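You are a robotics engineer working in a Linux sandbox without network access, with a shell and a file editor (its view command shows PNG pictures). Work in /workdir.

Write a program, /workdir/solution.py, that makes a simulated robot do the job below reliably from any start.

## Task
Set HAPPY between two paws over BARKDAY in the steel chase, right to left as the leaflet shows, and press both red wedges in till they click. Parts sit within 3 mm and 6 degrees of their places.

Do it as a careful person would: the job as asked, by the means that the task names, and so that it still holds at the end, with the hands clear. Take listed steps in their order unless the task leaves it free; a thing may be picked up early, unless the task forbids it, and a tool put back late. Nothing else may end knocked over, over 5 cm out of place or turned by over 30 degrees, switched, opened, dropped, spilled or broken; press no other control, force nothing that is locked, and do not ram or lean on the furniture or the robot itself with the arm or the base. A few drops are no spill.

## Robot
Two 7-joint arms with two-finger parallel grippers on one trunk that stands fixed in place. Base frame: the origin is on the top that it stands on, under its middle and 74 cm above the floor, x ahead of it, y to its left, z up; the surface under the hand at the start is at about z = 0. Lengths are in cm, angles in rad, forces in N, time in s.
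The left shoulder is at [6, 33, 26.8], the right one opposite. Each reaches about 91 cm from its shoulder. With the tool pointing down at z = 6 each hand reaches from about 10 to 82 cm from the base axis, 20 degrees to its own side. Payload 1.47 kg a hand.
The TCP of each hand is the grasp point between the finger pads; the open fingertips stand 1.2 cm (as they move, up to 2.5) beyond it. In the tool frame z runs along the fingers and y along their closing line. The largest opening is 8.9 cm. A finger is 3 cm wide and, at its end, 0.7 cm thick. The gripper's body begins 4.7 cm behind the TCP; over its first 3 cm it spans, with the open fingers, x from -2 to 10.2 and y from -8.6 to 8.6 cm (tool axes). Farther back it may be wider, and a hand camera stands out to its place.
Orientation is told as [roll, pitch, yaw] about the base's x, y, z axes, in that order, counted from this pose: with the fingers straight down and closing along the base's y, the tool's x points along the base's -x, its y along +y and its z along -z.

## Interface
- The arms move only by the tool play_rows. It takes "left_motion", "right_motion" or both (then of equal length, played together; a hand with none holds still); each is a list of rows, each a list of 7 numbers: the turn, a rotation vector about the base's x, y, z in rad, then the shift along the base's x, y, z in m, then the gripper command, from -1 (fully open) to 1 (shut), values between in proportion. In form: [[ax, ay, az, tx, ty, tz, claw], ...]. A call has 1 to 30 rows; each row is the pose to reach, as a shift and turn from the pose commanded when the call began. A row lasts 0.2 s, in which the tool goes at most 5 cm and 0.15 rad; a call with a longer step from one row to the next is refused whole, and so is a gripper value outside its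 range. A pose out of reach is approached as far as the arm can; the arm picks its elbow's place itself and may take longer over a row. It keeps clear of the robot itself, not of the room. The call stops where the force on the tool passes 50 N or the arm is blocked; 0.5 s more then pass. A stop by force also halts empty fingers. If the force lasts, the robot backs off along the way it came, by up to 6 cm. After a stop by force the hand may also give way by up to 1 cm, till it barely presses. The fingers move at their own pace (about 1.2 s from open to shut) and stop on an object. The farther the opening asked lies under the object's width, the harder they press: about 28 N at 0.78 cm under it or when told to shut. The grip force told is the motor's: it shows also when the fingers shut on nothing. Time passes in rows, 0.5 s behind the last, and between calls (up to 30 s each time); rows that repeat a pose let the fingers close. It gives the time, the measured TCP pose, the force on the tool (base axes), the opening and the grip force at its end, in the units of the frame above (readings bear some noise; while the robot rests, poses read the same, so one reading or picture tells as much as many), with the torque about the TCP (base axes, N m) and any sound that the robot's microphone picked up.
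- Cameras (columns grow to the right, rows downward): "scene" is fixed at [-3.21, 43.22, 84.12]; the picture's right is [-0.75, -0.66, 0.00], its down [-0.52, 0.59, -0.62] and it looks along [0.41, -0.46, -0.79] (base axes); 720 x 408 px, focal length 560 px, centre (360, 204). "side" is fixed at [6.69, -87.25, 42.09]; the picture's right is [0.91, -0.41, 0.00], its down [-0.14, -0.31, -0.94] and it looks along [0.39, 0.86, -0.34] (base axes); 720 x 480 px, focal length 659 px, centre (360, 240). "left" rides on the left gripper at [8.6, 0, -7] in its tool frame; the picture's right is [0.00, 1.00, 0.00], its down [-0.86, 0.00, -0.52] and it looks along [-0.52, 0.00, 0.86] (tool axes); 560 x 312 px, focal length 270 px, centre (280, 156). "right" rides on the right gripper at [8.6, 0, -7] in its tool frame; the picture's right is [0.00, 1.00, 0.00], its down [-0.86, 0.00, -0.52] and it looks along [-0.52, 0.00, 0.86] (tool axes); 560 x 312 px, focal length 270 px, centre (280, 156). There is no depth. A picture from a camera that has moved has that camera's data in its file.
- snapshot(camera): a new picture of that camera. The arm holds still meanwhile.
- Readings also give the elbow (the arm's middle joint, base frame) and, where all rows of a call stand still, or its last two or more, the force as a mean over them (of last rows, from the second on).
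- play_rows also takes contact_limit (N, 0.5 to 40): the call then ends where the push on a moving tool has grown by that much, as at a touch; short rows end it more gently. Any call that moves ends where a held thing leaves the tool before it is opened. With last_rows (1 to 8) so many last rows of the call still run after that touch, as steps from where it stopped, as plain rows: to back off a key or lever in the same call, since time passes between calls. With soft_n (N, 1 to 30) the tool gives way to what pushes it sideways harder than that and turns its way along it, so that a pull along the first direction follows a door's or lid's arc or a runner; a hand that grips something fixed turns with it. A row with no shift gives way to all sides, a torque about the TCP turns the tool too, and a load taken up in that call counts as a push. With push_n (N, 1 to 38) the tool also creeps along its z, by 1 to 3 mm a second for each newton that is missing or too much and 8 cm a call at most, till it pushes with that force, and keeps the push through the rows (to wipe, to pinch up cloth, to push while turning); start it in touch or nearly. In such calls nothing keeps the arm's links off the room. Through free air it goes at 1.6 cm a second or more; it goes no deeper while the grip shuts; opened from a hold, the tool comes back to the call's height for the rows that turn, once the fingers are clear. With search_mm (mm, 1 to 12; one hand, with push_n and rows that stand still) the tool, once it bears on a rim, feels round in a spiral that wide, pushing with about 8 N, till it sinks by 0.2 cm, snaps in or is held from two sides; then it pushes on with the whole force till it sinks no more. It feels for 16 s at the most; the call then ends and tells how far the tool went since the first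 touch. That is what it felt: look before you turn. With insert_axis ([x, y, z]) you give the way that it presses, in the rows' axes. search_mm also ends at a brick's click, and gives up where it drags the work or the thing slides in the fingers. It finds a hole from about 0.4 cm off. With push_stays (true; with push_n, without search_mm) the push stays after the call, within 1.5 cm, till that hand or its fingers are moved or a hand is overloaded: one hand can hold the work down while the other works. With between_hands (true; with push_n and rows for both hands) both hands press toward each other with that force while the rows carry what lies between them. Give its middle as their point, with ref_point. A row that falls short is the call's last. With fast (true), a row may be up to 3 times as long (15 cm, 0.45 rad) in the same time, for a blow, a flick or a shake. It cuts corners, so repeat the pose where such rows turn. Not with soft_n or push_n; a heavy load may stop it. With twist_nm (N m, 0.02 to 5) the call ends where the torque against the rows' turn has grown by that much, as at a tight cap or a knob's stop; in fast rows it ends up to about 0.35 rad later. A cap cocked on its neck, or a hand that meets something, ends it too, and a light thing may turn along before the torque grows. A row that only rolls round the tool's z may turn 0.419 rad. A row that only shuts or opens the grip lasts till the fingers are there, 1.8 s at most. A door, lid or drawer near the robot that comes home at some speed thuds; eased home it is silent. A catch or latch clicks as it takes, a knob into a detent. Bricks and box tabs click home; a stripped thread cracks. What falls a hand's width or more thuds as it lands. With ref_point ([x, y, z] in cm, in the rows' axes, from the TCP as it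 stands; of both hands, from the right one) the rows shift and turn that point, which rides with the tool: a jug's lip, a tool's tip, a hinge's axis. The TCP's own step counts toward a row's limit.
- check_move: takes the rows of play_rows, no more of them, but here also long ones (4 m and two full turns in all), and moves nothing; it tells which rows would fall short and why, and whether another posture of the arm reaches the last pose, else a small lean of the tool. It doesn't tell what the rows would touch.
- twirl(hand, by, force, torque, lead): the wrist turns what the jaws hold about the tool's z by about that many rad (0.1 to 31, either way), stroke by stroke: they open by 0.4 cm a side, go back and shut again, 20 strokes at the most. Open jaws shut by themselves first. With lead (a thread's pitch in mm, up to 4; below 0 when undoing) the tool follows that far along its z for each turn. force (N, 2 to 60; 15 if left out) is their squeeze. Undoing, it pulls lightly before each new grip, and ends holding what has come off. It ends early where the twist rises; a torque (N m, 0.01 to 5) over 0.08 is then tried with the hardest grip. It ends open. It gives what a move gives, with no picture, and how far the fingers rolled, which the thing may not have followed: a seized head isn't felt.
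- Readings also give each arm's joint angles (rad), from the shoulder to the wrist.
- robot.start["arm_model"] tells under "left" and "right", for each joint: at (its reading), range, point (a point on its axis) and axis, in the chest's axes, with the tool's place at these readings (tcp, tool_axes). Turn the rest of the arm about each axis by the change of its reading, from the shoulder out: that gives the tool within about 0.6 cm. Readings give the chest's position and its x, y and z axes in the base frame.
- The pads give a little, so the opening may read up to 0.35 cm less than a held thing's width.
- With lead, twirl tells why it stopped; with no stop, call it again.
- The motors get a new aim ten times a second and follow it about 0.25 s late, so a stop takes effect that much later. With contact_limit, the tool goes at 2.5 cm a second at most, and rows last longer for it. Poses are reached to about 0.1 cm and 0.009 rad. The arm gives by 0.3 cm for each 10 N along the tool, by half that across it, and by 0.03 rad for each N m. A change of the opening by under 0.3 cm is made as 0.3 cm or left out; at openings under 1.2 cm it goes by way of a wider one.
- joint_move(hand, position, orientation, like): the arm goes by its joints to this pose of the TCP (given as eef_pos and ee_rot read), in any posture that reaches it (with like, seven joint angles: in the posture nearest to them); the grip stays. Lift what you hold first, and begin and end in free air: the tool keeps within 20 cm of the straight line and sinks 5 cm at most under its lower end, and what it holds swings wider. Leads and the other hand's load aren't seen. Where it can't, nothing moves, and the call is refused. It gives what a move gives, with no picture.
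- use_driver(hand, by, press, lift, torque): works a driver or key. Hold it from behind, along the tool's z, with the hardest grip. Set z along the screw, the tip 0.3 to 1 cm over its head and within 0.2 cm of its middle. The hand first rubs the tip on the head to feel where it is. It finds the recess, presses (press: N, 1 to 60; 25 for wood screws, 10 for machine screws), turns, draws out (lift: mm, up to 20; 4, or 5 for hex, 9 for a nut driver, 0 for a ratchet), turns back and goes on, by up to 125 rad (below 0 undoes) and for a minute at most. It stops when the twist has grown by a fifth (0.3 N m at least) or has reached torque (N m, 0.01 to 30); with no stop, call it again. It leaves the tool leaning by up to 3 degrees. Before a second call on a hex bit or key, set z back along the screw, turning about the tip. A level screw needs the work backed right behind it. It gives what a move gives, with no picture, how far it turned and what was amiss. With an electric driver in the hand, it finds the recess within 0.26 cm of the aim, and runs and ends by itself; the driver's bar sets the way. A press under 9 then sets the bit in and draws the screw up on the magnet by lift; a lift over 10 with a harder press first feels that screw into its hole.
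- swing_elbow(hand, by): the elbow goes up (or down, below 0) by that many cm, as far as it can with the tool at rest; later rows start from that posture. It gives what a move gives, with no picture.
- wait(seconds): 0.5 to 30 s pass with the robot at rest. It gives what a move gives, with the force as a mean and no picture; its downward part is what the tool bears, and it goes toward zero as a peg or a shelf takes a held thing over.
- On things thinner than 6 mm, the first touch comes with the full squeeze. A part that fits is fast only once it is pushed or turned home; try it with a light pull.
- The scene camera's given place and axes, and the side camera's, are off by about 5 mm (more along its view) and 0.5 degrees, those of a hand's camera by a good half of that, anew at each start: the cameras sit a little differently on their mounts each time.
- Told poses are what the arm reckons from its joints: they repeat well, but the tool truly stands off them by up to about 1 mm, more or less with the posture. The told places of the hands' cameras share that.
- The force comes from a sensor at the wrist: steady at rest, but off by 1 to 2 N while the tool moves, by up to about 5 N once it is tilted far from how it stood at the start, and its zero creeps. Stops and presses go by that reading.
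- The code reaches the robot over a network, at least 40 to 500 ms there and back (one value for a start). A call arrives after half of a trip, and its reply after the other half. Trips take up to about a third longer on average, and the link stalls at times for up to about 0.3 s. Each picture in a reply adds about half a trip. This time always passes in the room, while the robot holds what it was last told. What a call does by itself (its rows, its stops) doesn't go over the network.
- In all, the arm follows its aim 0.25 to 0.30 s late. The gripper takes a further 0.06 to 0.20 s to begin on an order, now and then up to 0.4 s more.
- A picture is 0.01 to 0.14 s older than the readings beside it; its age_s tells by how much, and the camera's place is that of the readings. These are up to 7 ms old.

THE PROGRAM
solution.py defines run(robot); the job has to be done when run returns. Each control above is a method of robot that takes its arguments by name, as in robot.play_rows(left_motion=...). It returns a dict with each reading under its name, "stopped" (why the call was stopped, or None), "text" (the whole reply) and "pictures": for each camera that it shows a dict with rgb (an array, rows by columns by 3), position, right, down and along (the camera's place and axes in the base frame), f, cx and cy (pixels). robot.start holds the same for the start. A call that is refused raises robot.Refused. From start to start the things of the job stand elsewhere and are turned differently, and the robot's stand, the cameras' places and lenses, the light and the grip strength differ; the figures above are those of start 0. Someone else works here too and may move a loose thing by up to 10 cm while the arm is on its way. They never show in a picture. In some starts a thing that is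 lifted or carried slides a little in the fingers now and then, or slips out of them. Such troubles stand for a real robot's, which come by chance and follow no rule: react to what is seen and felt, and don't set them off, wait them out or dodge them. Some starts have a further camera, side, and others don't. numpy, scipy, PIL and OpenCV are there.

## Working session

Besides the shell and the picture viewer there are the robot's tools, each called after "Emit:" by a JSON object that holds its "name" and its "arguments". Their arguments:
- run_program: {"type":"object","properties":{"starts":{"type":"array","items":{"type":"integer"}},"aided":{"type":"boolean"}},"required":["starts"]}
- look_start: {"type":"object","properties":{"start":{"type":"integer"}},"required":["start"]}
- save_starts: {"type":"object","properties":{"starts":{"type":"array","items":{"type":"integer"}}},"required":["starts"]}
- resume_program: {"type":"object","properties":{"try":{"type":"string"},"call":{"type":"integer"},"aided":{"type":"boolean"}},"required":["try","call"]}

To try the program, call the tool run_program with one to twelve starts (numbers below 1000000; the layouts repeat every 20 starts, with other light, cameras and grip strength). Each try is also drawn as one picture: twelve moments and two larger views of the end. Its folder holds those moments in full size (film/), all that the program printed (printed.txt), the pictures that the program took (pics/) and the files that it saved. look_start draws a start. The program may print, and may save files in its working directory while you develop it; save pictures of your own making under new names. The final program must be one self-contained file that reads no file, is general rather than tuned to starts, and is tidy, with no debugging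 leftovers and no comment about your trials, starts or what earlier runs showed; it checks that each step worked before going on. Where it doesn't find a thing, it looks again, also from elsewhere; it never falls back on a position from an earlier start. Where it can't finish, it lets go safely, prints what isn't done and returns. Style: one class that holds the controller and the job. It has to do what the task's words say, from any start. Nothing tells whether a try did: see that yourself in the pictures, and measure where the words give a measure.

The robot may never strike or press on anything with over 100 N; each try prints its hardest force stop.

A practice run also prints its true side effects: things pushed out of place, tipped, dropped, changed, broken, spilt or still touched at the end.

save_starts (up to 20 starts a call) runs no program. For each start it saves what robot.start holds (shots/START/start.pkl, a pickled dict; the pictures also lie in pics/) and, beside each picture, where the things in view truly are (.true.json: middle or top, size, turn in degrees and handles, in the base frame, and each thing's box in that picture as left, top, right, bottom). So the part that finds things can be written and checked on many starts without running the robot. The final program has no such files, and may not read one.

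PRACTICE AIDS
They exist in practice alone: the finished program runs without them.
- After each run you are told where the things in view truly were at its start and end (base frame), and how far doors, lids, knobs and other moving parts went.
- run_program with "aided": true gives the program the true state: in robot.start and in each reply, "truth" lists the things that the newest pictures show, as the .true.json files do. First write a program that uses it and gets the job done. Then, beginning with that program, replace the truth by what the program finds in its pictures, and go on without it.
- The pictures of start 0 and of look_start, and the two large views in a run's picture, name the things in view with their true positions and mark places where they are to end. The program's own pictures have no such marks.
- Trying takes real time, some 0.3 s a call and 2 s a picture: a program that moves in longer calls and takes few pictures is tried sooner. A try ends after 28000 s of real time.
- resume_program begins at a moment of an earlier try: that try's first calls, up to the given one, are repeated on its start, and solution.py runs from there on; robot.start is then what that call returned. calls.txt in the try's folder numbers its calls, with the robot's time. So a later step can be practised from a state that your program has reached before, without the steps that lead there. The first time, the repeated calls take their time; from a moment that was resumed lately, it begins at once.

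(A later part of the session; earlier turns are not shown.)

```bash
cd /workdir && sed -n 1,420p dev/main.py
```

```text
"""Sets HAPPY between two paws over BARKDAY in the steel chase and locks both lines.

Lengths are in cm and a pose is a 4 x 4 matrix in the base frame.
Hand frame: at the TCP, z up the wrist, the fingers close along y, the camera is at -x.
Piece frame: in its middle, z out of its face, y toward the head of the letter.
Chase frame: on the mat under its middle, x toward the digits, y toward line 1.
"""
from collections import Counter
from itertools import islice, product
from types import SimpleNamespace as Record

import cv2
import numpy as np
from scipy.ndimage import gaussian_filter
from scipy.optimize import least_squares
from scipy.spatial.transform import Rotation

PAW, WEDGE = "paw", "wedge"
LINES = ((PAW, *"HAPPY", PAW), tuple("BARKDAY"))

# Width of each sort, and the outline of its mirrored face in hundredths of a cm.
SORTS = {
    "A": (2.2, "-96,-105 -52,-105 -36,-53 36,-53 52,-105 96,-105 26,105 -26,105; -23,-16 0,58 23,-16"),
    "B": (2.0, "87,105 -25,105 -46,99 -64,86 -74,67 -74,40 -69,24 -54,6 -79,-14 -87,-38 -84,-67 -70,-86"
               " -47,-99 -26,-105 87,-105; -41,-27 -33,-18 -14,-11 45,-11 45,-70 -16,-70 -35,-62 -42,-51;"
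               " 44,69 44,24 -14,24 -29,36 -31,54 -21,67"),
    "D": (2.1, "-48,90 -77,62 -90,27 -91,-21 -79,-59 -57,-84 -25,-101 12,-105 94,-105 94,105 3,105 -21,102;"
               " 48,69 48,-69 8,-69 -20,-59 -34,-44 -44,-19 -45,17 -39,41 -27,56 -10,66 6,69"),
    "E": (1.9, "80,105 -76,105 -76,68 35,68 35,20 -66,20 -66,-17 35,-17 35,-68 -80,-68 -80,-105 80,-105"),
    "F": (1.8, "79,105 -77,105 -77,69 33,69 33,6 -74,6 -74,-30 33,-30 33,-105 79,-105"),
    "H": (2.1, "-90,-105 -45,-105 -45,-14 45,-14 45,-105 90,-105 90,105 45,105 45,25 -45,25 -45,105 -90,105"),
    "K": (2.2, "-96,-105 -44,-105 27,-14 51,-30 51,-105 95,-105 95,105 51,105 51,10 -41,105 -88,105 -8,18"),
    "O": (2.2, "97,0 86,54 50,93 0,105 -50,93 -86,54 -97,0 -86,-54 -50,-93 0,-105 50,-93 86,-54;"
               " 55,0 41,51 0,71 -41,51 -55,0 -41,-51 0,-71 41,-51"),
    "P": (1.9, "-61,92 -77,75 -84,52 -82,16 -69,-9 -55,-22 -36,-31 39,-33 39,-105 84,-105 84,105 -16,105"
               " -41,102; -32,55 -14,67 38,67 38,6 -4,6 -24,11 -36,30"),
    "R": (2.0, "91,105 -30,105 -54,95 -71,81 -83,51 -79,18 -72,4 -61,-7 -44,-20 -90,-105 -43,-105 5,-28"
               " 47,-28 47,-105 91,-105; -31,56 -16,66 46,66 46,12 -14,12 -28,19 -34,31"),
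    "W": (2.7, "-121,105 -77,-105 -31,-105 0,35 31,-105 77,-105 121,105 83,105 52,-40 21,105 -21,105"
               " -52,-40 -83,105"),
    "Y": (2.1, "-92,105 -22,-18 -22,-105 22,-105 22,-18 92,105 47,105 0,25 -47,105"),
    PAW: (2.3, "-69,-68 -57,-88 -40,-96 0,-86 40,-96 57,-88 69,-68 67,-52 50,-24 22,3 0,10 -22,3 -50,-24"
               " -67,-52; -97,40 -102,31 -100,7 -84,-14 -66,-17 -56,-5 -58,21 -72,40 -86,45;"
               " 97,40 102,31 100,7 84,-14 66,-17 56,-5 58,21 72,40 86,45;"
               " -39,95 -51,80 -51,56 -39,34 -24,31 -15,37 -7,55 -13,82 -29,96;"
               " 39,95 51,80 51,56 39,34 24,31 15,37 7,55 13,82 29,96"),
    WEDGE: (1.4, "-70,-126 70,-126 70,126 -70,126"),
}
ALIKE_UPSIDE_DOWN = ("H", "O", WEDGE)
DEPTH, TYPE_HEIGHT, WEDGE_HEIGHT, RELIEF = 2.52, 2.33, 2.1, 0.15
BEVEL = (0.35, 0.55)  # width and height of the cuts at the foot of a wedge
QUARTER_TURNS = np.round(Rotation.create_group("O").as_matrix())

CASE_HALF, CASE_TOP, POCKET_FLOOR = (10.8, 6.0), 3.0, 2.4
CHASE_HALF, CHASE_TOP, CHANNEL_FLOOR = (10.02, 5.82), 1.72, 0.7
CHANNEL_END, CHANNEL_Y = 8.15, (2.4, -2.4)
MARK_X = 9.2
ARROW = "-45,-70 56,-2 -45,66"
DIGITS = ("10,55 -14,54 -40,34 -38,20 -13,29 -13,-38 -40,-40 -40,-57 37,-57 37,-40 13,-38",
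          "21,50 9,54 -16,53 -36,37 -37,21 -18,21 -2,35 11,23 8,13 -38,-36 -40,-57 38,-58 38,-38 -6,-34"
          " 25,-4 35,13 35,34")

SIDE = {"left": 1, "right": -1}
FULL_OPENING, FINGERTIP, FINGER_HALF_WIDTH = 8.9, 2.45, 1.5
FINGER = ((0, 0.72), (0.6, 0.72), (1.15, 1.3), (2.5, 1.5), (4, 2.2), (6, 3.1))  # thickness by height over the tip
CAMERA_IN_HAND = np.array([-8.6, 0.0, 7.0])
SIDE_STIFFNESS = 18.0  # N per cm
GRIP_ABOVE_FOOT = 1.22  # keeps the fingertips just over the chase when a piece stands in it
PLAY = 1.0  # by which the fingers stand wider than the piece that they take or leave
CARRY_HEIGHT = 10.5
NEAREST = 23.0  # to its column that an upright hand can work at any height
SPINS = (0, 0.6, -0.6, 1.2, -1.2, 2.0, -2.0, np.pi)
LEANS = (0, 0.2, -0.2, 0.38, -0.38, 0.52, -0.52, 0.8)  # above 0 the camera goes up
ATTEMPTS = 10

# How far a fit may move a pose, in the order of the arguments of frame().
ON_A_LEVEL = (1.0, 1.0, 0, 0.3, 0, 0)
ROUGHLY_LEVEL = (1.0, 1.0, 0.4, 0.3, 0.02, 0.02)

# Rounds of the search for a stray piece, as fit_block() takes them.
COARSE = ((3.5, 500, 0.18), (2.5, 100, 0.14))
FINE = ((1.5, 30, 0.09), (0.7, 10, 0.04))

# The map of the table, in cells of 1 cm: its middle and half its size.
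MAP_CENTRE, MAP_HALF = (32.0, 0.0), (42, 80)


def frame(x=0.0, y=0.0, z=0.0, yaw=0.0, pitch=0.0, roll=0.0):
    pose = np.eye(4)
    pose[:3, :3] = Rotation.from_euler("xyz", [roll, pitch, yaw]).as_matrix()
    pose[:3, 3] = x, y, z
    return pose


def apply(pose, points):
    return np.asarray(points) @ pose[:3, :3].T + pose[:3, 3]


def heading(pose):
    return np.arctan2(pose[1, 0] - pose[0, 1], pose[0, 0] + pose[1, 1])


def turn(a, b):
    """The rotation vector that takes pose a to pose b."""
    return Rotation.from_matrix(b[:3, :3] @ a[:3, :3].T).as_rotvec()


def apart(a, b):
    """Distance and angle between two poses."""
    return np.linalg.norm(b[:3, 3] - a[:3, 3]), np.linalg.norm(turn(a, b))


def wrap(angle):
    return (angle + np.pi) % (2 * np.pi) - np.pi


class Typesetter:
    """Finds the chase and the type, sets the two lines and locks them."""

    def __init__(self, robot):
        self.robot = robot
        self.state = robot.start
        self.arms = {hand: self.arm_model(hand) for hand in SIDE}
        self.hand = "left"
        self.load = None
        self.slot = None
        self.handled = Record(name=None, pose=frame(*MAP_CENTRE))
        self.tried = Counter()

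        self.faces = {name: self.face_model(name) for name in SORTS}
        self.blocks = {name: self.block_model(name) for name in SORTS}
        self.chase_outline = self.chase_model()
        self.random = np.random.default_rng(0)
        self.mounts = {}
        self.overview = []
        self.mat_seen = np.zeros((2 * MAP_HALF[1], 2 * MAP_HALF[0]), bool)
        self.terrain = np.zeros(self.mat_seen.shape)
        self.chase = None
        self.cases = []
        self.stock = []
        self.slots = self.lay_out()

    # ------------------------------------------------------------------ the things

    @staticmethod
    def half_size(name):
        return np.array([SORTS[name][0], DEPTH, WEDGE_HEIGHT if name == WEDGE else TYPE_HEIGHT]) / 2

    def piece(self, name, pose, score=1.0, upright=True):
        """upright: it stands level and its face has been read."""
        return Record(name=name, half=self.half_size(name), pose=pose, score=score, upright=upright)

    def lay_out(self):
        """The places in the chase, in the order in which the leaflet fills them."""
        letters, wedges = [], []
        for y, names in zip(CHANNEL_Y, LINES):
            edge = CHANNEL_END
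            for name in (*names, WEDGE):
                half = self.half_size(name)
                x = (edge - CHANNEL_END) / 2 if name == WEDGE else edge - half[0]
                slot = Record(name=name, half=half, place=frame(x, y, CHANNEL_FLOOR + half[2]), seen=None, locked=False)
                (wedges if name == WEDGE else letters).append(slot)
                edge -= 2 * half[0]
        return letters + wedges

    @staticmethod
    def polygons(text, x=0.0, y=0.0):
        return [np.array([point.split(",") for point in part.split()], float) / 100 + [x, y]
                for part in text.split(";")]

    @staticmethod
    def rectangle(x, y):
        return [np.array([[-x, -y], [x, -y], [x, y], [-x, y]], float)]

    @staticmethod
    def stencil(polygons, half, scale):
        """The polygons drawn with smooth edges on the grid that flatten() uses."""
        size = np.round(2 * np.array(half) * scale).astype(int)
        fine = np.zeros(size[::-1] * 4, np.uint8)
        cv2.fillPoly(fine, [np.round(p * scale * 4 + size * 2 - 0.5).astype(np.int32) for p in polygons], 255)
        return cv2.resize(fine, tuple(size), interpolation=cv2.INTER_AREA).astype(np.float32) / 255

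    @staticmethod
    def outline(polygons, z, layer, wall, step=0.15):
        """Points and outward normals round a shape that is brighter than its ground in a picture layer.

        wall is the height of its sides where they look like its top, else None.
        """
        points, normals = [], []
        for polygon in polygons:
            corners = polygon.astype(np.float32)
            hole = any(cv2.pointPolygonTest(other.astype(np.float32), tuple(map(float, polygon[0])), False) > 0
                       for other in polygons if other is not polygon)
            sign = np.sign(cv2.contourArea(corners, True)) * (-1 if hole else 1)
            for a, b in zip(polygon, np.roll(polygon, -1, axis=0)):
                length = np.linalg.norm(b - a)
                count = max(1, round(length / step))
                points += [[*(a + (b - a) * (k + 0.5) / count), z] for k in range(count)]
                normals += [[sign * (b - a)[1] / length, -sign * (b - a)[0] / length, 0.0]] * count
        return Record(points=np.array(points), normals=np.array(normals), layer=layer, wall=wall)

    def face_model(self, name):
        polygons, half = self.polygons(SORTS[name][1]), self.half_size(name)
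        if name == WEDGE:
            return Record(polygons=polygons, layer="red", window=half[:2] + 0.7,
                          outline=self.outline(polygons, half[2], "rose", None))
        return Record(polygons=polygons, layer="ink", window=half[:2],
                      outline=self.outline(polygons, half[2], "ink", RELIEF))

    def block_model(self, name):
        """The edges of a piece's body: the two ends of each, and the normals of the two sides that meet in it."""
        x, y, z = self.half_size(name)
        if name == WEDGE:
            half = [(x, z), (x, BEVEL[1] - z), (x - BEVEL[0], -z)]
        else:
            half = [(x, z - RELIEF), (x, -z)]
        ring = np.array([(a, 0, b) for a, b in half] + [(-a, 0, b) for a, b in half[::-1]])
        ahead, caps = np.roll(ring, -1, axis=0), np.array([[0, y, 0], [0, -y, 0]])
        sides = np.cross(ahead - ring, [0, 1, 0])
        edges = [(a + caps[0], a + caps[1], n, m) for a, n, m in zip(ring, sides, np.roll(sides, 1, axis=0))]
        edges += [(a + cap, b + cap, n, cap) for cap in caps for a, b, n in zip(ring, ahead, sides)]
        return Record(ends=np.array(edges)[:, :2], normals=np.array(edges)[:, 2:])

    def chase_model(self):
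        """Outlines of the chase: its rim first, then the two arrows and the two digits."""
        rim = self.outline(self.rectangle(*CHASE_HALF), CHASE_TOP, "rose", None, step=0.4)
        arrows = [self.outline(self.polygons(ARROW, -MARK_X, y), CHASE_TOP, "rose", 0) for y in CHANNEL_Y]
        digits = [self.outline(self.polygons(digit, MARK_X, y), CHASE_TOP, "light", 0)
                  for digit, y in zip(DIGITS, CHANNEL_Y)]
        return [rim, *arrows, *digits]

    # ------------------------------------------------------------------ pictures

    def look(self, camera=None):
        camera = camera or self.hand
        return self.develop(camera, self.robot.snapshot(camera=camera)["pictures"][camera])

    def develop(self, camera, picture):
        """A picture with its camera's pose and its colour layers."""
        told = frame(*picture["position"])
        axes = np.array([picture["right"], picture["down"], picture["along"]]).T
        told[:3, :3] = Rotation.from_matrix(axes).as_matrix()
        red, green, blue = cv2.split(cv2.GaussianBlur(picture["rgb"].astype(np.float32), (0, 0), 0.6))
        rose, total = red + blue - 2 * green, red + green + blue + 20
        rosy, warm = rose / total, (red - blue) / total
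        layers = {
            "ink": 0.5 * blue - red,
            "light": green,
            "tone": np.log(red + 25),
            "rose": rose,
            "red": np.clip((rosy - 0.1) / 0.12, 0, 1),
            "mat": (rosy < -0.08) & (warm < 0.08),
            "wood": (np.abs(rosy) < 0.08) & (warm > 0.11),
            "steel": (np.abs(rosy) < 0.08) & (warm < 0.07),
            "speck": np.clip(green / (cv2.GaussianBlur(green, (0, 0), 6) + 10) - 1.1, 0, 0.5) * 2,
        }
        view = Record(told=told, pose=told @ self.mounts.get(camera, np.eye(4)), f=picture["f"],
                      centre=np.array([picture["cx"], picture["cy"]]) - 0.5, rgb=picture["rgb"],
                      layers={name: layer.astype(np.float32) for name, layer in layers.items()})
        view.layers["open"] = self.open_part(view, camera, red.shape)
        return view

    def open_part(self, view, camera, shape):
        """1 where the picture is not covered by the camera's own fingers, and not at its very rim."""
        free = np.pad(np.ones(np.subtract(shape, 2), np.float32), 1)
        opening = self.state[f"{camera}_opening"]
        tip = FINGERTIP + 0.15 if opening < 7 else 1.5
        for side in (1, -1):
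            finger = [[x, side * (opening / 2 + y), z] for x in (-1.7, 1.7)
                      for y, z in ((-0.15, -tip), (1.0, -tip), (-0.15, 5), (3.4, 5))]
            pixels = self.project(view, apply(self.measured(camera), finger))
            cv2.fillConvexPoly(free, cv2.convexHull(np.round(pixels).astype(np.int32)), 0)
        return free

    @staticmethod
    def project(view, points, camera=None):
        camera = view.pose if camera is None else camera
        local = (points - camera[:3, 3]) @ camera[:3, :3]
        return view.f * local[..., :2] / np.maximum(local[..., 2:], 0.01) + view.centre

    @staticmethod
    def sample(layer, pixels):
        columns, rows = (np.clip(np.round(pixels[..., k]), 0, layer.shape[1 - k] - 1).astype(int) for k in (0, 1))
        return layer[rows, columns]

    def flatten(self, view, plane, half, scale, *layers):
        """Picture layers as they would lie in the x-y plane of a pose, zero where they are not seen."""
        xs, ys = ((np.arange(n) + 0.5 - n / 2) / scale for n in np.round(2 * np.array(half) * scale))
        grid = np.dstack([*np.meshgrid(xs, ys), np.zeros((len(ys), len(xs)))])
        pixels = np.clip(self.project(view, apply(plane, grid)), -9, 9999).astype(np.float32)
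        seen = cv2.remap(view.layers["open"], pixels, None, cv2.INTER_NEAREST)
        return [seen * cv2.remap(view.layers[name], pixels, None, cv2.INTER_LINEAR) for name in layers]

    def find_edges(self, view, pose, outline, reach):
        """For the points of an outline that the view can show: where their edge lies in the picture."""
        points, normals = outline.points.copy(), outline.normals @ pose[:3, :3].T
        facing = np.sum((view.pose[:3, 3] - apply(pose, points)) * normals, axis=1) > 0
        points[facing, 2] -= outline.wall or 0
        world = apply(pose, points)
        pixels = self.project(view, world)
        along = self.project(view, world + 0.05 * np.cross(normals, pose[:3, 2])) - pixels
        along /= np.linalg.norm(along, axis=1, keepdims=True) + 1e-9
        across = along[:, ::-1] * [1, -1]
        across *= np.sign(np.sum((self.project(view, world + 0.05 * normals) - pixels) * across, axis=1))[:, None]

        steps = np.arange(-reach - 1.5, reach + 1.6, 0.5)
        probes = np.clip(pixels[:, None] + steps[:, None] * across[:, None], -9, 9999)
        shown = cv2.remap(view.layers["open"], probes.astype(np.float32), None, cv2.INTER_NEAREST).min(axis=1) > 0
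        if outline.wall is None:
            shown &= ~facing
        profile = np.mean([cv2.remap(view.layers[outline.layer], (probes + k * along[:, None]).astype(np.float32),
                                     None, cv2.INTER_CUBIC) for k in (-1.2, -0.4, 0.4, 1.2)], axis=0)
        fall = profile[:, :-2] - profile[:, 2:]
        rows, best = np.arange(len(fall)), fall[:, 1:-1].argmax(axis=1) + 1
        before, peak, after = (fall[rows, best + k] for k in (-1, 0, 1))
        offset = steps[best + 1] + 0.25 * (before - after) / np.minimum(before - 2 * peak + after, -1e-6)
        found = shown & (peak >= np.maximum(before, after)) & (peak > 4)
        return Record(points=points[found], pixels=(pixels + offset[:, None] * across)[found],
                      across=across[found], shown=int(shown.sum()), hits=int((found & (np.abs(offset) < 1)).sum()))

    def misfit(self, view, pose, edges, camera=None):
        """How far each edge lies from its outline point, in pixels, with strays weighted down."""
        gaps = np.concatenate([np.sum((self.project(view, apply(pose, e.points), camera) - e.pixels) * e.across, 1)
                               for e in edges])
        return gaps / (1 + (gaps / 0.5) ** 2) ** 0.35

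    def fit(self, view, pose, outlines, reaches=(3, 2, 1.5), slack=ON_A_LEVEL):
        """Moves a pose till its outlines lie on the picture's edges, within the slack of each way to move."""
        ways = np.diag(slack)[:, np.flatnonzero(slack)]
        start, values = pose, np.zeros(ways.shape[1])
        for reach in reaches:
            edges = [self.find_edges(view, pose, outline, reach) for outline in outlines]
            values = least_squares(lambda v: np.r_[self.misfit(view, start @ frame(*ways @ v), edges), v],
                                   values, max_nfev=20).x
            pose = start @ frame(*ways @ values)
        return pose, [self.find_edges(view, pose, outline, 2) for outline in outlines]

    # ------------------------------------------------------------------ finding things

    def match(self, views, plane, half, patterns, yaws, scale=3):
        """Best fit of a pattern of layers per map cell: its score and its yaw.

        patterns: (weight of each layer, polygons where they count for it, polygons where against it).
        """
        score = []
        seen = np.maximum(sum(self.flatten(view, plane, half, scale, "open")[0] for view in views), 1)
        maps = [sum(weight * self.flatten(view, plane, half, scale, layer)[0]
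                    for view in views for layer, weight in weights.items()) / seen for weights, _, _ in patterns]
        for yaw in yaws:
            spin, total = frame(yaw=yaw)[:2, :2], 0
            for image, (_, inside, outside) in zip(maps, patterns):
                masks = [self.stencil([p @ spin.T for p in part], [14.5] * 2, scale) for part in (inside, outside)]
                kernel = masks[0] / masks[0].sum() - masks[1] / masks[1].sum()
                total = total + cv2.filter2D(image, -1, kernel, borderType=cv2.BORDER_CONSTANT)
            score.append(total)
        score, best = np.max(score, axis=0), np.argmax(score, axis=0)

        found = []
        for _ in range(3):
            row, column = np.unravel_index(score.argmax(), score.shape)
            x, y = (np.array([column, row]) + 0.5) / scale - half
            pose = plane @ frame(x, y, -plane[2, 3], yaws[best[row, column]])
            found.append(Record(score=float(score[row, column]), pose=pose))
            cv2.circle(score, (int(column), int(row)), 11 * scale, -9, -1)
        return found

    def border(self, half):
        """The strips just inside and just outside a rectangle."""
        inner, edge, outer = (self.rectangle(half[0] + k, half[1] + k) for k in (-1.5, 0, 1.5))
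        return inner + edge, edge + outer

    def match_chase(self, views, plane, half):
        def marks(x):
            spots = [self.rectangle(0.5, 0.6)[0] + [x, y] for y in CHANNEL_Y]
            return spots, [self.rectangle(0.5, 1.0)[0] + [x, 0]]

        patterns = [({"steel": 0.5, "mat": -0.5}, *self.border(CHASE_HALF)),
                    ({"red": 0.6}, *marks(-MARK_X)), ({"speck": 0.6}, *marks(MARK_X))]
        level = plane @ frame(z=CHASE_TOP - plane[2, 3])
        return self.match(views, level, half, patterns, np.radians(np.arange(0, 360, 3)))[0]

    def match_cases(self, views):
        patterns = [({"wood": 1.0}, *self.border(CASE_HALF))]
        found = self.match(views, frame(*MAP_CENTRE, CASE_TOP), MAP_HALF, patterns, np.radians(np.arange(-180, 0, 3)))
        return sorted((case.pose for case in found[:2] if case.score > 0.45), key=lambda pose: -pose[1, 3])

    def fit_chase(self, view, guess, slack=ON_A_LEVEL):
        """The chase's pose if the view shows its rim and a mark near the guess, else None."""
        pose, (rim, *marks) = self.fit(view, guess, self.chase_outline, (6, 4, 2.5, 1.5), slack)
        marked = sum(mark.shown > 15 and mark.hits > 0.6 * mark.shown for mark in marks)
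        return pose if marked + (rim.hits > max(20, 0.3 * rim.shown)) > 1 and rim.hits > 10 else None

    def spot_chase(self, view, guess, slack=ON_A_LEVEL):
        """The chase's pose from one view, also if it no longer stands at the guess."""
        pose = self.fit_chase(view, guess, slack)
        if pose is None:
            pose = self.fit_chase(view, self.match_chase([view], guess, (28, 28)).pose, slack)
        return pose

    def stamps(self, view, plane, scale):
        """What each sort looks like on a level from this view: as (name, picture) pairs."""
        stamps = [(name, self.stencil(face.polygons, face.window, scale)) for name, face in self.faces.items()]
        # A wedge is red all over, so it may show with the wall that faces the camera.
        wedge, eye = self.faces[WEDGE], apply(np.linalg.inv(plane), view.pose[:3, 3])
        corners = np.vstack([wedge.polygons[0], wedge.polygons[0] + 1.3 * eye[:2] / eye[2]])
        hull = cv2.convexHull(corners.astype(np.float32))[:, 0]
        return stamps + [(WEDGE, self.stencil([hull], wedge.window, scale))]

    def read(self, view, plane, half, yaws, scale=12):
        """The pieces that stand face up on a plane, within half of its origin and at one of the yaws."""
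        hits = []
        for yaw, wedges in product(yaws, (False, True)):
            height = WEDGE_HEIGHT if wedges else TYPE_HEIGHT - RELIEF / 2
            level = plane @ frame(z=height, yaw=yaw)
            span = np.abs(frame(yaw=yaw)[:2, :2]) @ half + 2.5
            image, seen = self.flatten(view, level, span, scale, "red" if wedges else "ink", "open")
            for name, stamp in self.stamps(view, level, scale):
                if (name == WEDGE) != wedges:
                    continue
                score = cv2.matchTemplate(image, stamp, cv2.TM_CCOEFF_NORMED)
```

```bash
cd /workdir && sed -n 420,790p dev/main.py
```

```text
                score = cv2.matchTemplate(image, stamp, cv2.TM_CCOEFF_NORMED)
                contrast = cv2.matchTemplate(image, stamp, cv2.TM_CCOEFF) / (stamp.var() * stamp.size)
                shown = cv2.matchTemplate(seen, np.ones_like(stamp), cv2.TM_CCORR) / stamp.size
                score[(contrast < (0.4 if wedges else 12)) | (shown < (0.7 if wedges else 0.97))] = 0
                peaks = (score > 0.62) & (score == cv2.dilate(score, np.ones((scale, scale))))
                for row, column in zip(*np.nonzero(peaks)):
                    x, y = (np.array([column, row]) - (np.array(score.shape[::-1]) - 1) / 2) / scale
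                    pose = level @ frame(x, y, self.half_size(name)[2] - height)
                    hits.append(self.piece(name, pose, score[row, column]))
        pieces = []
        for hit in sorted(hits, key=lambda hit: -hit.score):
            if all(apart(hit.pose, piece.pose)[0] > 1.4 for piece in pieces):
                pieces.append(hit)
        for piece in pieces:
            reaches = (5, 3, 1.5) if piece.name == WEDGE else (3, 2, 1.5)
            piece.pose, (edges,) = self.fit(view, piece.pose, [self.faces[piece.name].outline], reaches)
            piece.fit = edges.hits / max(edges.shown, 1)
        return [piece for piece in pieces if piece.fit + 2 * piece.score > 2.1]

    def spot(self, view, piece, pose, within=1.0):
        """The pose in which the view shows a piece standing near the expected one, or None."""
        found = self.read(view, pose @ frame(z=-piece.half[2]), (within, within), np.radians([-8, -4, 0, 4, 8]), 16)
        found = [other for other in found if apart(other.pose, pose)[0] < within]
        return found[0].pose if found and found[0].name == piece.name else None

    # ------------------------------------------------------------------ finding a piece that lies anyhow

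    def haunts(self, views, name, centre, half):
        """Random points in a patch of the table where the middle of a stray piece could be, going by colour."""
        points = self.random.uniform([*np.subtract(centre, half), 0.6], [*np.add(centre, half), 6.5], (200000, 3))
        shown = coloured = np.zeros(len(points))
        for view in views:
            pixels = self.project(view, points)
            colour = cv2.GaussianBlur(view.layers["red" if name == WEDGE else "wood"], (0, 0), 90 / view.pose[2, 3])
            seen = self.sample(view.layers["open"], pixels)
            shown, coloured = shown + seen, coloured + seen * (self.sample(colour, pixels) > 0.3)
        points = points[coloured > 0.7 * shown]
        return points[self.can_rest(points)]

    def can_rest(self, points):
        """Whether a piece can lie with its middle at each point: on something, and in nothing that is known."""
        pieces = self.gap_to(self.known_pieces(), points)
        cases = self.gap_to(self.case_boxes(), points)
        chase = self.gap_to([(self.chase, (*CHASE_HALF, CHANNEL_FLOOR))], points)
        support = np.min([pieces, cases, chase - TYPE_HEIGHT, points[:, 2]], axis=0)
        return (np.min([pieces, cases + 0.2, chase, points[:, 2]], axis=0) > 0.6) & (support < 1.8)

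    @staticmethod
    def edge_field(view):
        """Per pixel a complex number: its size tells how clear an edge is, its angle is twice the edge's."""
        tones = np.log(cv2.GaussianBlur(view.rgb.astype(np.float32), (0, 0), 0.9) + 25)
        run = (cv2.Sobel(tones, -1, 0, 1) - 1j * cv2.Sobel(tones, -1, 1, 0)) / 8
        return (run ** 2).sum(axis=2) / ((np.abs(run) ** 2).sum(axis=2) + 0.035 ** 2) * view.layers["open"]

    def block_score(self, views, fields, name, middles, axes):
        """For many poses of a piece: the share of its visible edges that the views show."""
        block = self.blocks[name]
        ends = middles[:, None, None] + np.einsum("nij,ekj->neki", axes, block.ends, optimize=True)
        planes = np.sum(block.normals * block.ends[:, :1], axis=2)
        total, length = 0, 100
        for view, field in zip(views, fields):
            eye = np.einsum("ni,nij->nj", view.pose[:3, 3] - middles, axes)
            visible = (np.tensordot(eye, block.normals, (1, 2)) > planes).any(axis=2)
            pixels = self.project(view, ends).astype(np.float32)
            start, step = pixels[:, :, 0], pixels[:, :, 1] - pixels[:, :, 0]
            run = (step[..., 0] - 1j * step[..., 1]) * visible
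            for along in (0.2, 0.5, 0.8):
                probe = start + along * step
                total += np.sum((self.sample(field, probe) * run ** 2).real / (np.abs(run) + 1e-6), axis=1)
                length += np.sum(self.sample(view.layers["open"], probe) * np.abs(run), axis=1)
        return total / length - ~self.can_rest(middles)

    def fit_block(self, views, name, middles, axes, rounds):
        """Climbs from many poses of a piece to the best one. Returns its score and its pose.

        rounds: (blur of the pictures in pixels, how many poses are kept, size of their steps).
        """
        sharp = [self.edge_field(view) for view in views]
        for blur, keep, step in rounds:
            fields = [gaussian_filter(field, blur) for field in sharp]
            best = np.argsort(-self.block_score(views, fields, name, middles, axes))[:keep]
            middles, axes = middles[best], axes[best]
            for _ in range(6):
                nudges = self.random.normal(0, step, (4000 // len(best), len(best), 6))
                nudges[0] = 0
                spins = Rotation.from_rotvec(0.7 * nudges[..., 3:].reshape(-1, 3)).as_matrix()
                middles, axes = (middles + nudges[..., :3]).reshape(-1, 3), spins @ np.tile(axes, (len(nudges), 1, 1))
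                scores = self.block_score(views, fields, name, middles, axes)
                best = scores.reshape(len(nudges), -1).argmax(axis=0) * len(best) + np.arange(len(best))
                middles, axes, scores = middles[best], axes[best], scores[best]
        pose = frame(*middles[scores.argmax()])
        pose[:3, :3] = axes[scores.argmax()]
        return scores.max(), pose

    def facing_view(self, views, pose):
        """The view that looks most squarely at the top of a piece, or None if none shows it."""
        def squareness(view):
            eye = apply(np.linalg.inv(pose @ frame(z=1.1)), view.pose[:3, 3])
            return eye[2] / np.linalg.norm(eye) * self.flatten(view, pose, (1, 1), 2, "open")[0].min()

        view = max(views, key=squareness)
        return view if squareness(view) > 0.3 else None

    def inkiness(self, views, pose):
        """How strongly the top of a piece is patterned; a top that cannot be seen counts as faintly so."""
        view = self.facing_view(views, pose)
        if view is None:
            return 0.3 - 0.02 * pose[2, 2]
        tones = self.flatten(view, pose @ frame(z=1.1), (0.7, 0.7), 12, "tone")[0]
        return np.mean(np.abs(tones - cv2.GaussianBlur(tones, (0, 0), 4))) * 5

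    def recognise(self, views, name, point):
        """The stray piece that fits the views best near a point, or None."""
        places = self.haunts(views, name, point[:2], (6, 6))
        if not len(places):
            return None
        count = min(80000, 10 * len(places))
        tilts = self.random.uniform(-0.8, 0.8, count) * (self.random.random(count) < 0.7)
        axes = Rotation.from_euler("xz", np.c_[tilts, self.random.uniform(0, 2 * np.pi, count)]).as_matrix()
        axes = axes @ self.random.choice(QUARTER_TURNS, count)
        _, pose = self.fit_block(views, name, self.random.choice(places, count), axes, COARSE + FINE)

        # The body fits nearly as well on any of its sides: the ink, or else a closer fit, tells which it is.
        poses = np.tile(pose, (24, 1, 1))
        poses[:, :3, :3] = pose[:3, :3] @ QUARTER_TURNS
        if name != WEDGE:
            face = max(poses, key=lambda pose: self.inkiness(views, pose))[:3, 2]
            poses = poses[poses[:, :3, 2] @ face > 0.9]
        score, pose = self.fit_block(views, name, poses[:, :3, 3], poses[:, :3, :3], FINE)
        if score < 0.58:
            return None

        up = np.abs(pose[2, :3]).argmax()
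        half, normal = self.half_size(name), pose[:3, up] * np.sign(pose[2, up])
        on_mat = pose[2, 3] < half[up] + 0.25
        if normal[2] > (0.95 if on_mat else 0.994):
            pose[:3, :3] = Rotation.align_vectors([[0, 0, 1]], [normal])[0].as_matrix() @ pose[:3, :3]
            pose[2, 3] = half[up] if on_mat else pose[2, 3]
        view = self.facing_view(views, pose)
        if view and pose[2, 2] > 0.999:
            for piece in self.read(view, pose @ frame(z=-half[2]), (0.3, 0.3), np.arange(4) * np.pi / 2):
                if apart(piece.pose, pose)[0] < 0.7:
                    return piece
        return self.piece(name, pose, score, upright=False)

    # ------------------------------------------------------------------ the arms

    def arm_model(self, hand):
        model, chest = self.robot.start["arm_model"][hand], self.robot.start["chest position"]
        tool = frame(*np.add(model["tcp"], chest))
        tool[:3, :3] = np.array(model["tool_axes"]).T * [-1, 1, -1]
        points, axes = np.add(model["point"], chest), np.array(model["axis"])
        return Record(points=points, axes=axes / np.linalg.norm(axes, axis=1, keepdims=True), tool=tool,
                      angles=np.array(model["at"]), limits=np.array(model["range"]), column=points[0, :2],
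                      aim=self.measured(hand), opening=FULL_OPENING)

    def measured(self, hand=None):
        hand = hand or self.hand
        return frame(*self.state[f"{hand}_eef_pos"], *self.state[f"{hand}_ee_rot"][::-1])

    @property
    def arm(self):
        return self.arms[self.hand]

    @property
    def force(self):
        return np.array(self.state[f"{self.hand}_ft_force"])

    @property
    def opening(self):
        return self.state[f"{self.hand}_opening"]

    def polar(self, hand, pose):
        """A hand's pose round its column: radius, bearing, height, twist from facing the column, and lean."""
        x, y = pose[:2, 3] - self.arms[hand].column
        bearing, yaw = np.arctan2(y, x), heading(pose)
        lean = turn(np.eye(4), frame(yaw=-yaw) @ pose)
        return np.array([np.hypot(x, y), bearing, pose[2, 3], (yaw - bearing) % (2 * np.pi), *lean])

    def unpolar(self, hand, values):
        radius, bearing, z, twist = values[:4]
        pose = frame(*self.arms[hand].column, z, bearing) @ frame(radius, yaw=twist)
        pose[:3, :3] = pose[:3, :3] @ Rotation.from_rotvec(values[4:]).as_matrix()
        return pose

    def joints(self, hand, pose):
        """Joint angles for a pose with the elbow straight up, or None if it is not well within reach."""
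        arm = self.arms[hand]
        _, bearing, _, twist = self.polar(hand, pose)[:4]
        angles = np.array([bearing * arm.axes[0, 2], 0, 0, 2.2, 0, 0.9, (twist - np.pi) * arm.axes[6, 2]])
        for _ in range(30):
            link, points, axes = np.eye(4), [], []
            spins = Rotation.from_rotvec(arm.axes * (angles - arm.angles)[:, None]).as_matrix()
            for point, axis, spin in zip(arm.points, arm.axes, spins):
                points.append(apply(link, point))
                axes.append(link[:3, :3] @ axis)
                link[:3, 3] += link[:3, :3] @ (point - spin @ point)
                link[:3, :3] = link[:3, :3] @ spin
            tool = link @ arm.tool
            error = np.r_[(pose[:3, 3] - tool[:3, 3]) / 30, turn(tool, pose), -angles[2]]
            if np.abs(error).max() < 1e-3:
                margins = np.array([0.1, 0.1, 0, 0.05, 0.8, 0.1, 0.15])
                inside = np.all((angles > arm.limits[:, 0] + margins) & (angles < arm.limits[:, 1] - margins))
                bent = angles[3] > 0.9 and angles[5] > 0.08
                return angles if inside and bent and abs(twist - np.pi) < np.pi - 0.22 else None
            jacobian = np.vstack([np.cross(axes, tool[:3, 3] - points).T / 30, np.transpose(axes), np.eye(7)[2]])
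            step = np.linalg.solve(jacobian.T @ jacobian + 1e-4 * np.eye(7), jacobian.T @ error)
            angles = angles + step * min(1, 0.4 / np.abs(step).max())
        return None

    def rest_pose(self, hand):
        """High up, and turned outward far enough to leave the whole chase to the other hand."""
        outward = 0.15
        if self.chase is not None:
            x, y = (apply(self.chase, [[k * CHANNEL_END, 0, 0] for k in (1, -1)])[:, :2] - self.arms[hand].column).T
            outward = np.clip(0.8 + np.max(SIDE[hand] * np.arctan2(y, x)), outward, 0.9)
        return self.unpolar(hand, [25, outward * SIDE[hand], 34, np.pi, 0, 0, 0])

    # ------------------------------------------------------------------ room to move

    @staticmethod
    def hand_points(opening):
        """Points on the skin of a hand, in its own frame."""
        fingers = [(x, side * (opening / 2 + y), rise - FINGERTIP) for x in np.linspace(-1.5, 1.5, 5)
                   for side in (1, -1) for rise, thickness in FINGER for y in (0, thickness)]
        body = product((-2.2, 2.2), (-opening / 2 - 4.2, 0, opening / 2 + 4.2), (4.7, 8))
        housing = product((-2.5, 2.5), (-6, 6), (11, 14))
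        camera = product((-10.2, -7), (-2.2, 2.2), (4.7, 8))
        wrist = [(5 * np.cos(a), 5 * np.sin(a), z) for a in np.arange(8) * np.pi / 4 for z in (9, 14, 20, 26)]
        return np.array([*fingers, *body, *housing, *camera, *wrist])

    def case_boxes(self):
        return [(case, (*CASE_HALF, CASE_TOP)) for case in self.cases]

    def known_pieces(self, but=None):
        boxes = [(piece.pose, piece.half) for piece in self.others(but)]
        return boxes + [(self.chase @ slot.seen, slot.half) for slot in self.slots if slot.seen is not None]

    def solids(self, but=None):
        """The known things as boxes: pose of the middle and half size."""
        boxes = [(frame(z=11.5), (10.3, 3.5, 2.8)), (frame(z=20), (5, 5, 20)), *self.case_boxes()]
        if self.chase is not None:
            boxes.append((self.chase, (*CHASE_HALF, CHASE_TOP)))
        return boxes + self.known_pieces(but)

    @staticmethod
    def cells(points):
        """Row and column of the map under each point."""
        index = np.clip(points[:, :2] - MAP_CENTRE + MAP_HALF, 0, 2 * np.array(MAP_HALF) - 1).astype(int)
        return index[:, 1], index[:, 0]

    @staticmethod
    def gap_to(boxes, points):
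        """Distance of each point from the nearest box, below zero inside one."""
        gaps = np.full(len(points), np.inf)
        for pose, half in boxes:
            out = np.abs((points - pose[:3, 3]) @ pose[:3, :3]) - half
            gaps = np.minimum(gaps, np.linalg.norm(np.maximum(out, 0), axis=1) + np.minimum(out.max(axis=1), 0))
        return gaps

    def clearance(self, hand, poses, opening, but=None):
        """The least gap between the hand, at any of these poses, and everything else."""
        skin = self.hand_points(opening)
        points = np.vstack([apply(pose, skin) for pose in poses])
        gaps = [self.gap_to(self.solids(but), points), points[:, 2] - self.terrain[self.cells(points)]]
        high = points[:, 2] > 18
        for name, arm in self.arms.items():
            gaps.append(np.linalg.norm(points[:, :2] - arm.column, axis=1) - np.where(high, 9.5, 7.5))
            if name != hand:
                shoulder = arm.column - [0, 6.5 * SIDE[name]]
                gaps.append(np.linalg.norm(points[high, :2] - shoulder, axis=1) - 6)
                gaps.append(np.linalg.norm(points - apply(self.rest_pose(name), [0, 0, 10]), axis=1) - 12)
        return np.concatenate(gaps).min()

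    def possible(self, hand, poses, opening, but=None, margin=0.05):
        return (self.clearance(hand, poses, opening, but) > margin
                and all(self.joints(hand, pose) is not None for pose in poses))

    def map_table(self, views):
        """Notes where the mat is bare, and bounds the height of whatever else stands on it.

        Unknown things count as steep heaps; beyond the chase they rise on and on, as the leaflet and the wall do.
        """
        for view in views:
            self.mat_seen |= self.flatten(view, frame(*MAP_CENTRE), MAP_HALF, 1, "mat")[0] > 0.5
        rows, columns = np.indices(self.mat_seen.shape)
        ground = np.dstack([columns, rows, 0 * rows]) + np.r_[np.subtract(MAP_CENTRE, MAP_HALF) + 0.5, 0]
        near_known = self.gap_to(self.solids(), ground.reshape(-1, 3)).reshape(rows.shape) < 2.5
        unknown = cv2.morphologyEx(np.uint8(~(self.mat_seen | near_known)), cv2.MORPH_OPEN, np.ones((4, 4)))
        heaps = np.minimum(cv2.distanceTransform(unknown, cv2.DIST_L2, 5), 8)
        beyond = (unknown > 0) & (ground[..., 0] > self.chase[0, 3] + 5)
        depth = columns - np.maximum.accumulate(np.where(beyond, 0, columns), axis=1)
        self.terrain = 1.75 * np.maximum(np.maximum(heaps, cv2.dilate(np.float32(depth), np.ones((7, 1)))) - 1, 0)

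    # ------------------------------------------------------------------ moving

    def motion(self, poses):
        """The rows that take the working hand through the poses, their turns counted on beyond half a turn."""
        rows, spin = [], np.zeros(3)
        for pose in poses:
            short = turn(self.arm.aim, pose)
            spins = short + np.outer([0, -2 * np.pi, 2 * np.pi], short / max(np.linalg.norm(short), 1e-9))
            spin = spins[np.linalg.norm(spins - spin, axis=1).argmin()]
            rows.append([*spin, *(pose - self.arm.aim)[:3, 3] / 100, 1 - 2 * self.arm.opening / FULL_OPENING])
        return {f"{self.hand}_motion": np.array(rows).tolist()}

    def play(self, poses, **guards):
        """Moves the working hand through the poses. Returns False where a touch ended the move."""
        arm = self.arm
        for first in range(0, len(poses), 25):
            start, part = arm.aim, poses[first:first + 25]
            self.state = self.robot.play_rows(**self.motion(part), **guards)
            if self.slot and "snap" in self.state["text"]:
                self.slot.locked = True
            now, stopped = self.measured(), self.state["stopped"]
            distance, angle = apart(now, part[-1])
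            arm.aim = part[-1]
            if stopped and "row's line" in stopped:
                way = part[-1][:3, 3] - start[:3, 3]
                arm.aim = frame(*way * (way @ (now[:3, 3] - start[:3, 3])) / max(way @ way, 1e-9)) @ start
                return False
            if "search_mm" in guards:
                arm.aim = now
            elif stopped or distance > 1.8 or angle > 0.1:
                arm.aim = now
                raise RuntimeError(stopped or "the arm fell short")
        return True

    def straight(self, goal, step=2.5, **guards):
        start = self.arm.aim
        distance, angle = apart(start, goal)
        count = int(max(1, np.ceil(distance / step), np.ceil(angle / 0.11)))
        poses = [frame(*start[:3, 3] + (goal - start)[:3, 3] * k / count) for k in range(1, count + 1)]
        for k, pose in enumerate(poses, 1):
            pose[:3, :3] = Rotation.from_rotvec(turn(start, goal) * k / count).as_matrix() @ start[:3, :3]
        return self.play([*poses, goal], **guards)

    def shift(self, offset, **options):
        return self.straight(frame(*offset) @ self.arm.aim, **options)

    def rise(self, height=CARRY_HEIGHT):
        if self.arm.aim[2, 3] < height - 0.1:
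            self.shift([0, 0, height - self.arm.aim[2, 3]], step=1.5)
            self.settle()

    def settle(self):
        """The aim is only known by reckoning, so it is drawn toward the readings whenever the hand is free."""
        aim, now = self.arm.aim, self.measured()
        distance, angle = apart(aim, now)
        share = 1.0 if distance > 0.2 or angle > 0.02 else 0.3
        self.arm.aim = frame(*aim[:3, 3] + share * (now - aim)[:3, 3])
        self.arm.aim[:3, :3] = Rotation.from_rotvec(share * turn(aim, now)).as_matrix() @ aim[:3, :3]

    def route(self, stops):
        """Poses along straight legs between polar stops, bent round the column, the wrist kept within its turn."""
        legs = []
        for a, b in zip(stops, stops[1:]):
            leg = np.linspace(a, b, 40)
            line = np.linspace(a[0] * np.exp(1j * a[1]), b[0] * np.exp(1j * b[1]), 40)
            leg[:, 0], leg[:, 1] = np.maximum(np.abs(line), np.minimum(leg[:, 0], NEAREST)), np.angle(line)
            legs.append(leg)
        path = np.vstack(legs)
        step = np.diff(path, axis=0)
        length = np.linalg.norm([step[:, 0], step[:, 1] * path[1:, 0], step[:, 2]], axis=0)
        angle = np.abs(step[:, 1] + step[:, 3]) + np.linalg.norm(step[:, 4:], axis=1)
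        rows = np.r_[0, np.cumsum(np.maximum(length / 3, angle / 0.11) + 1e-6)]
        count = int(np.ceil(rows[-1])) + 1
        pace = np.minimum(2, np.minimum(np.arange(count) + 1, count - np.arange(count)))
        marks = np.cumsum(pace) / pace.sum() * rows[-1]
        return [self.unpolar(self.hand, values) for values in zip(*(np.interp(marks, rows, v) for v in path.T))]
```

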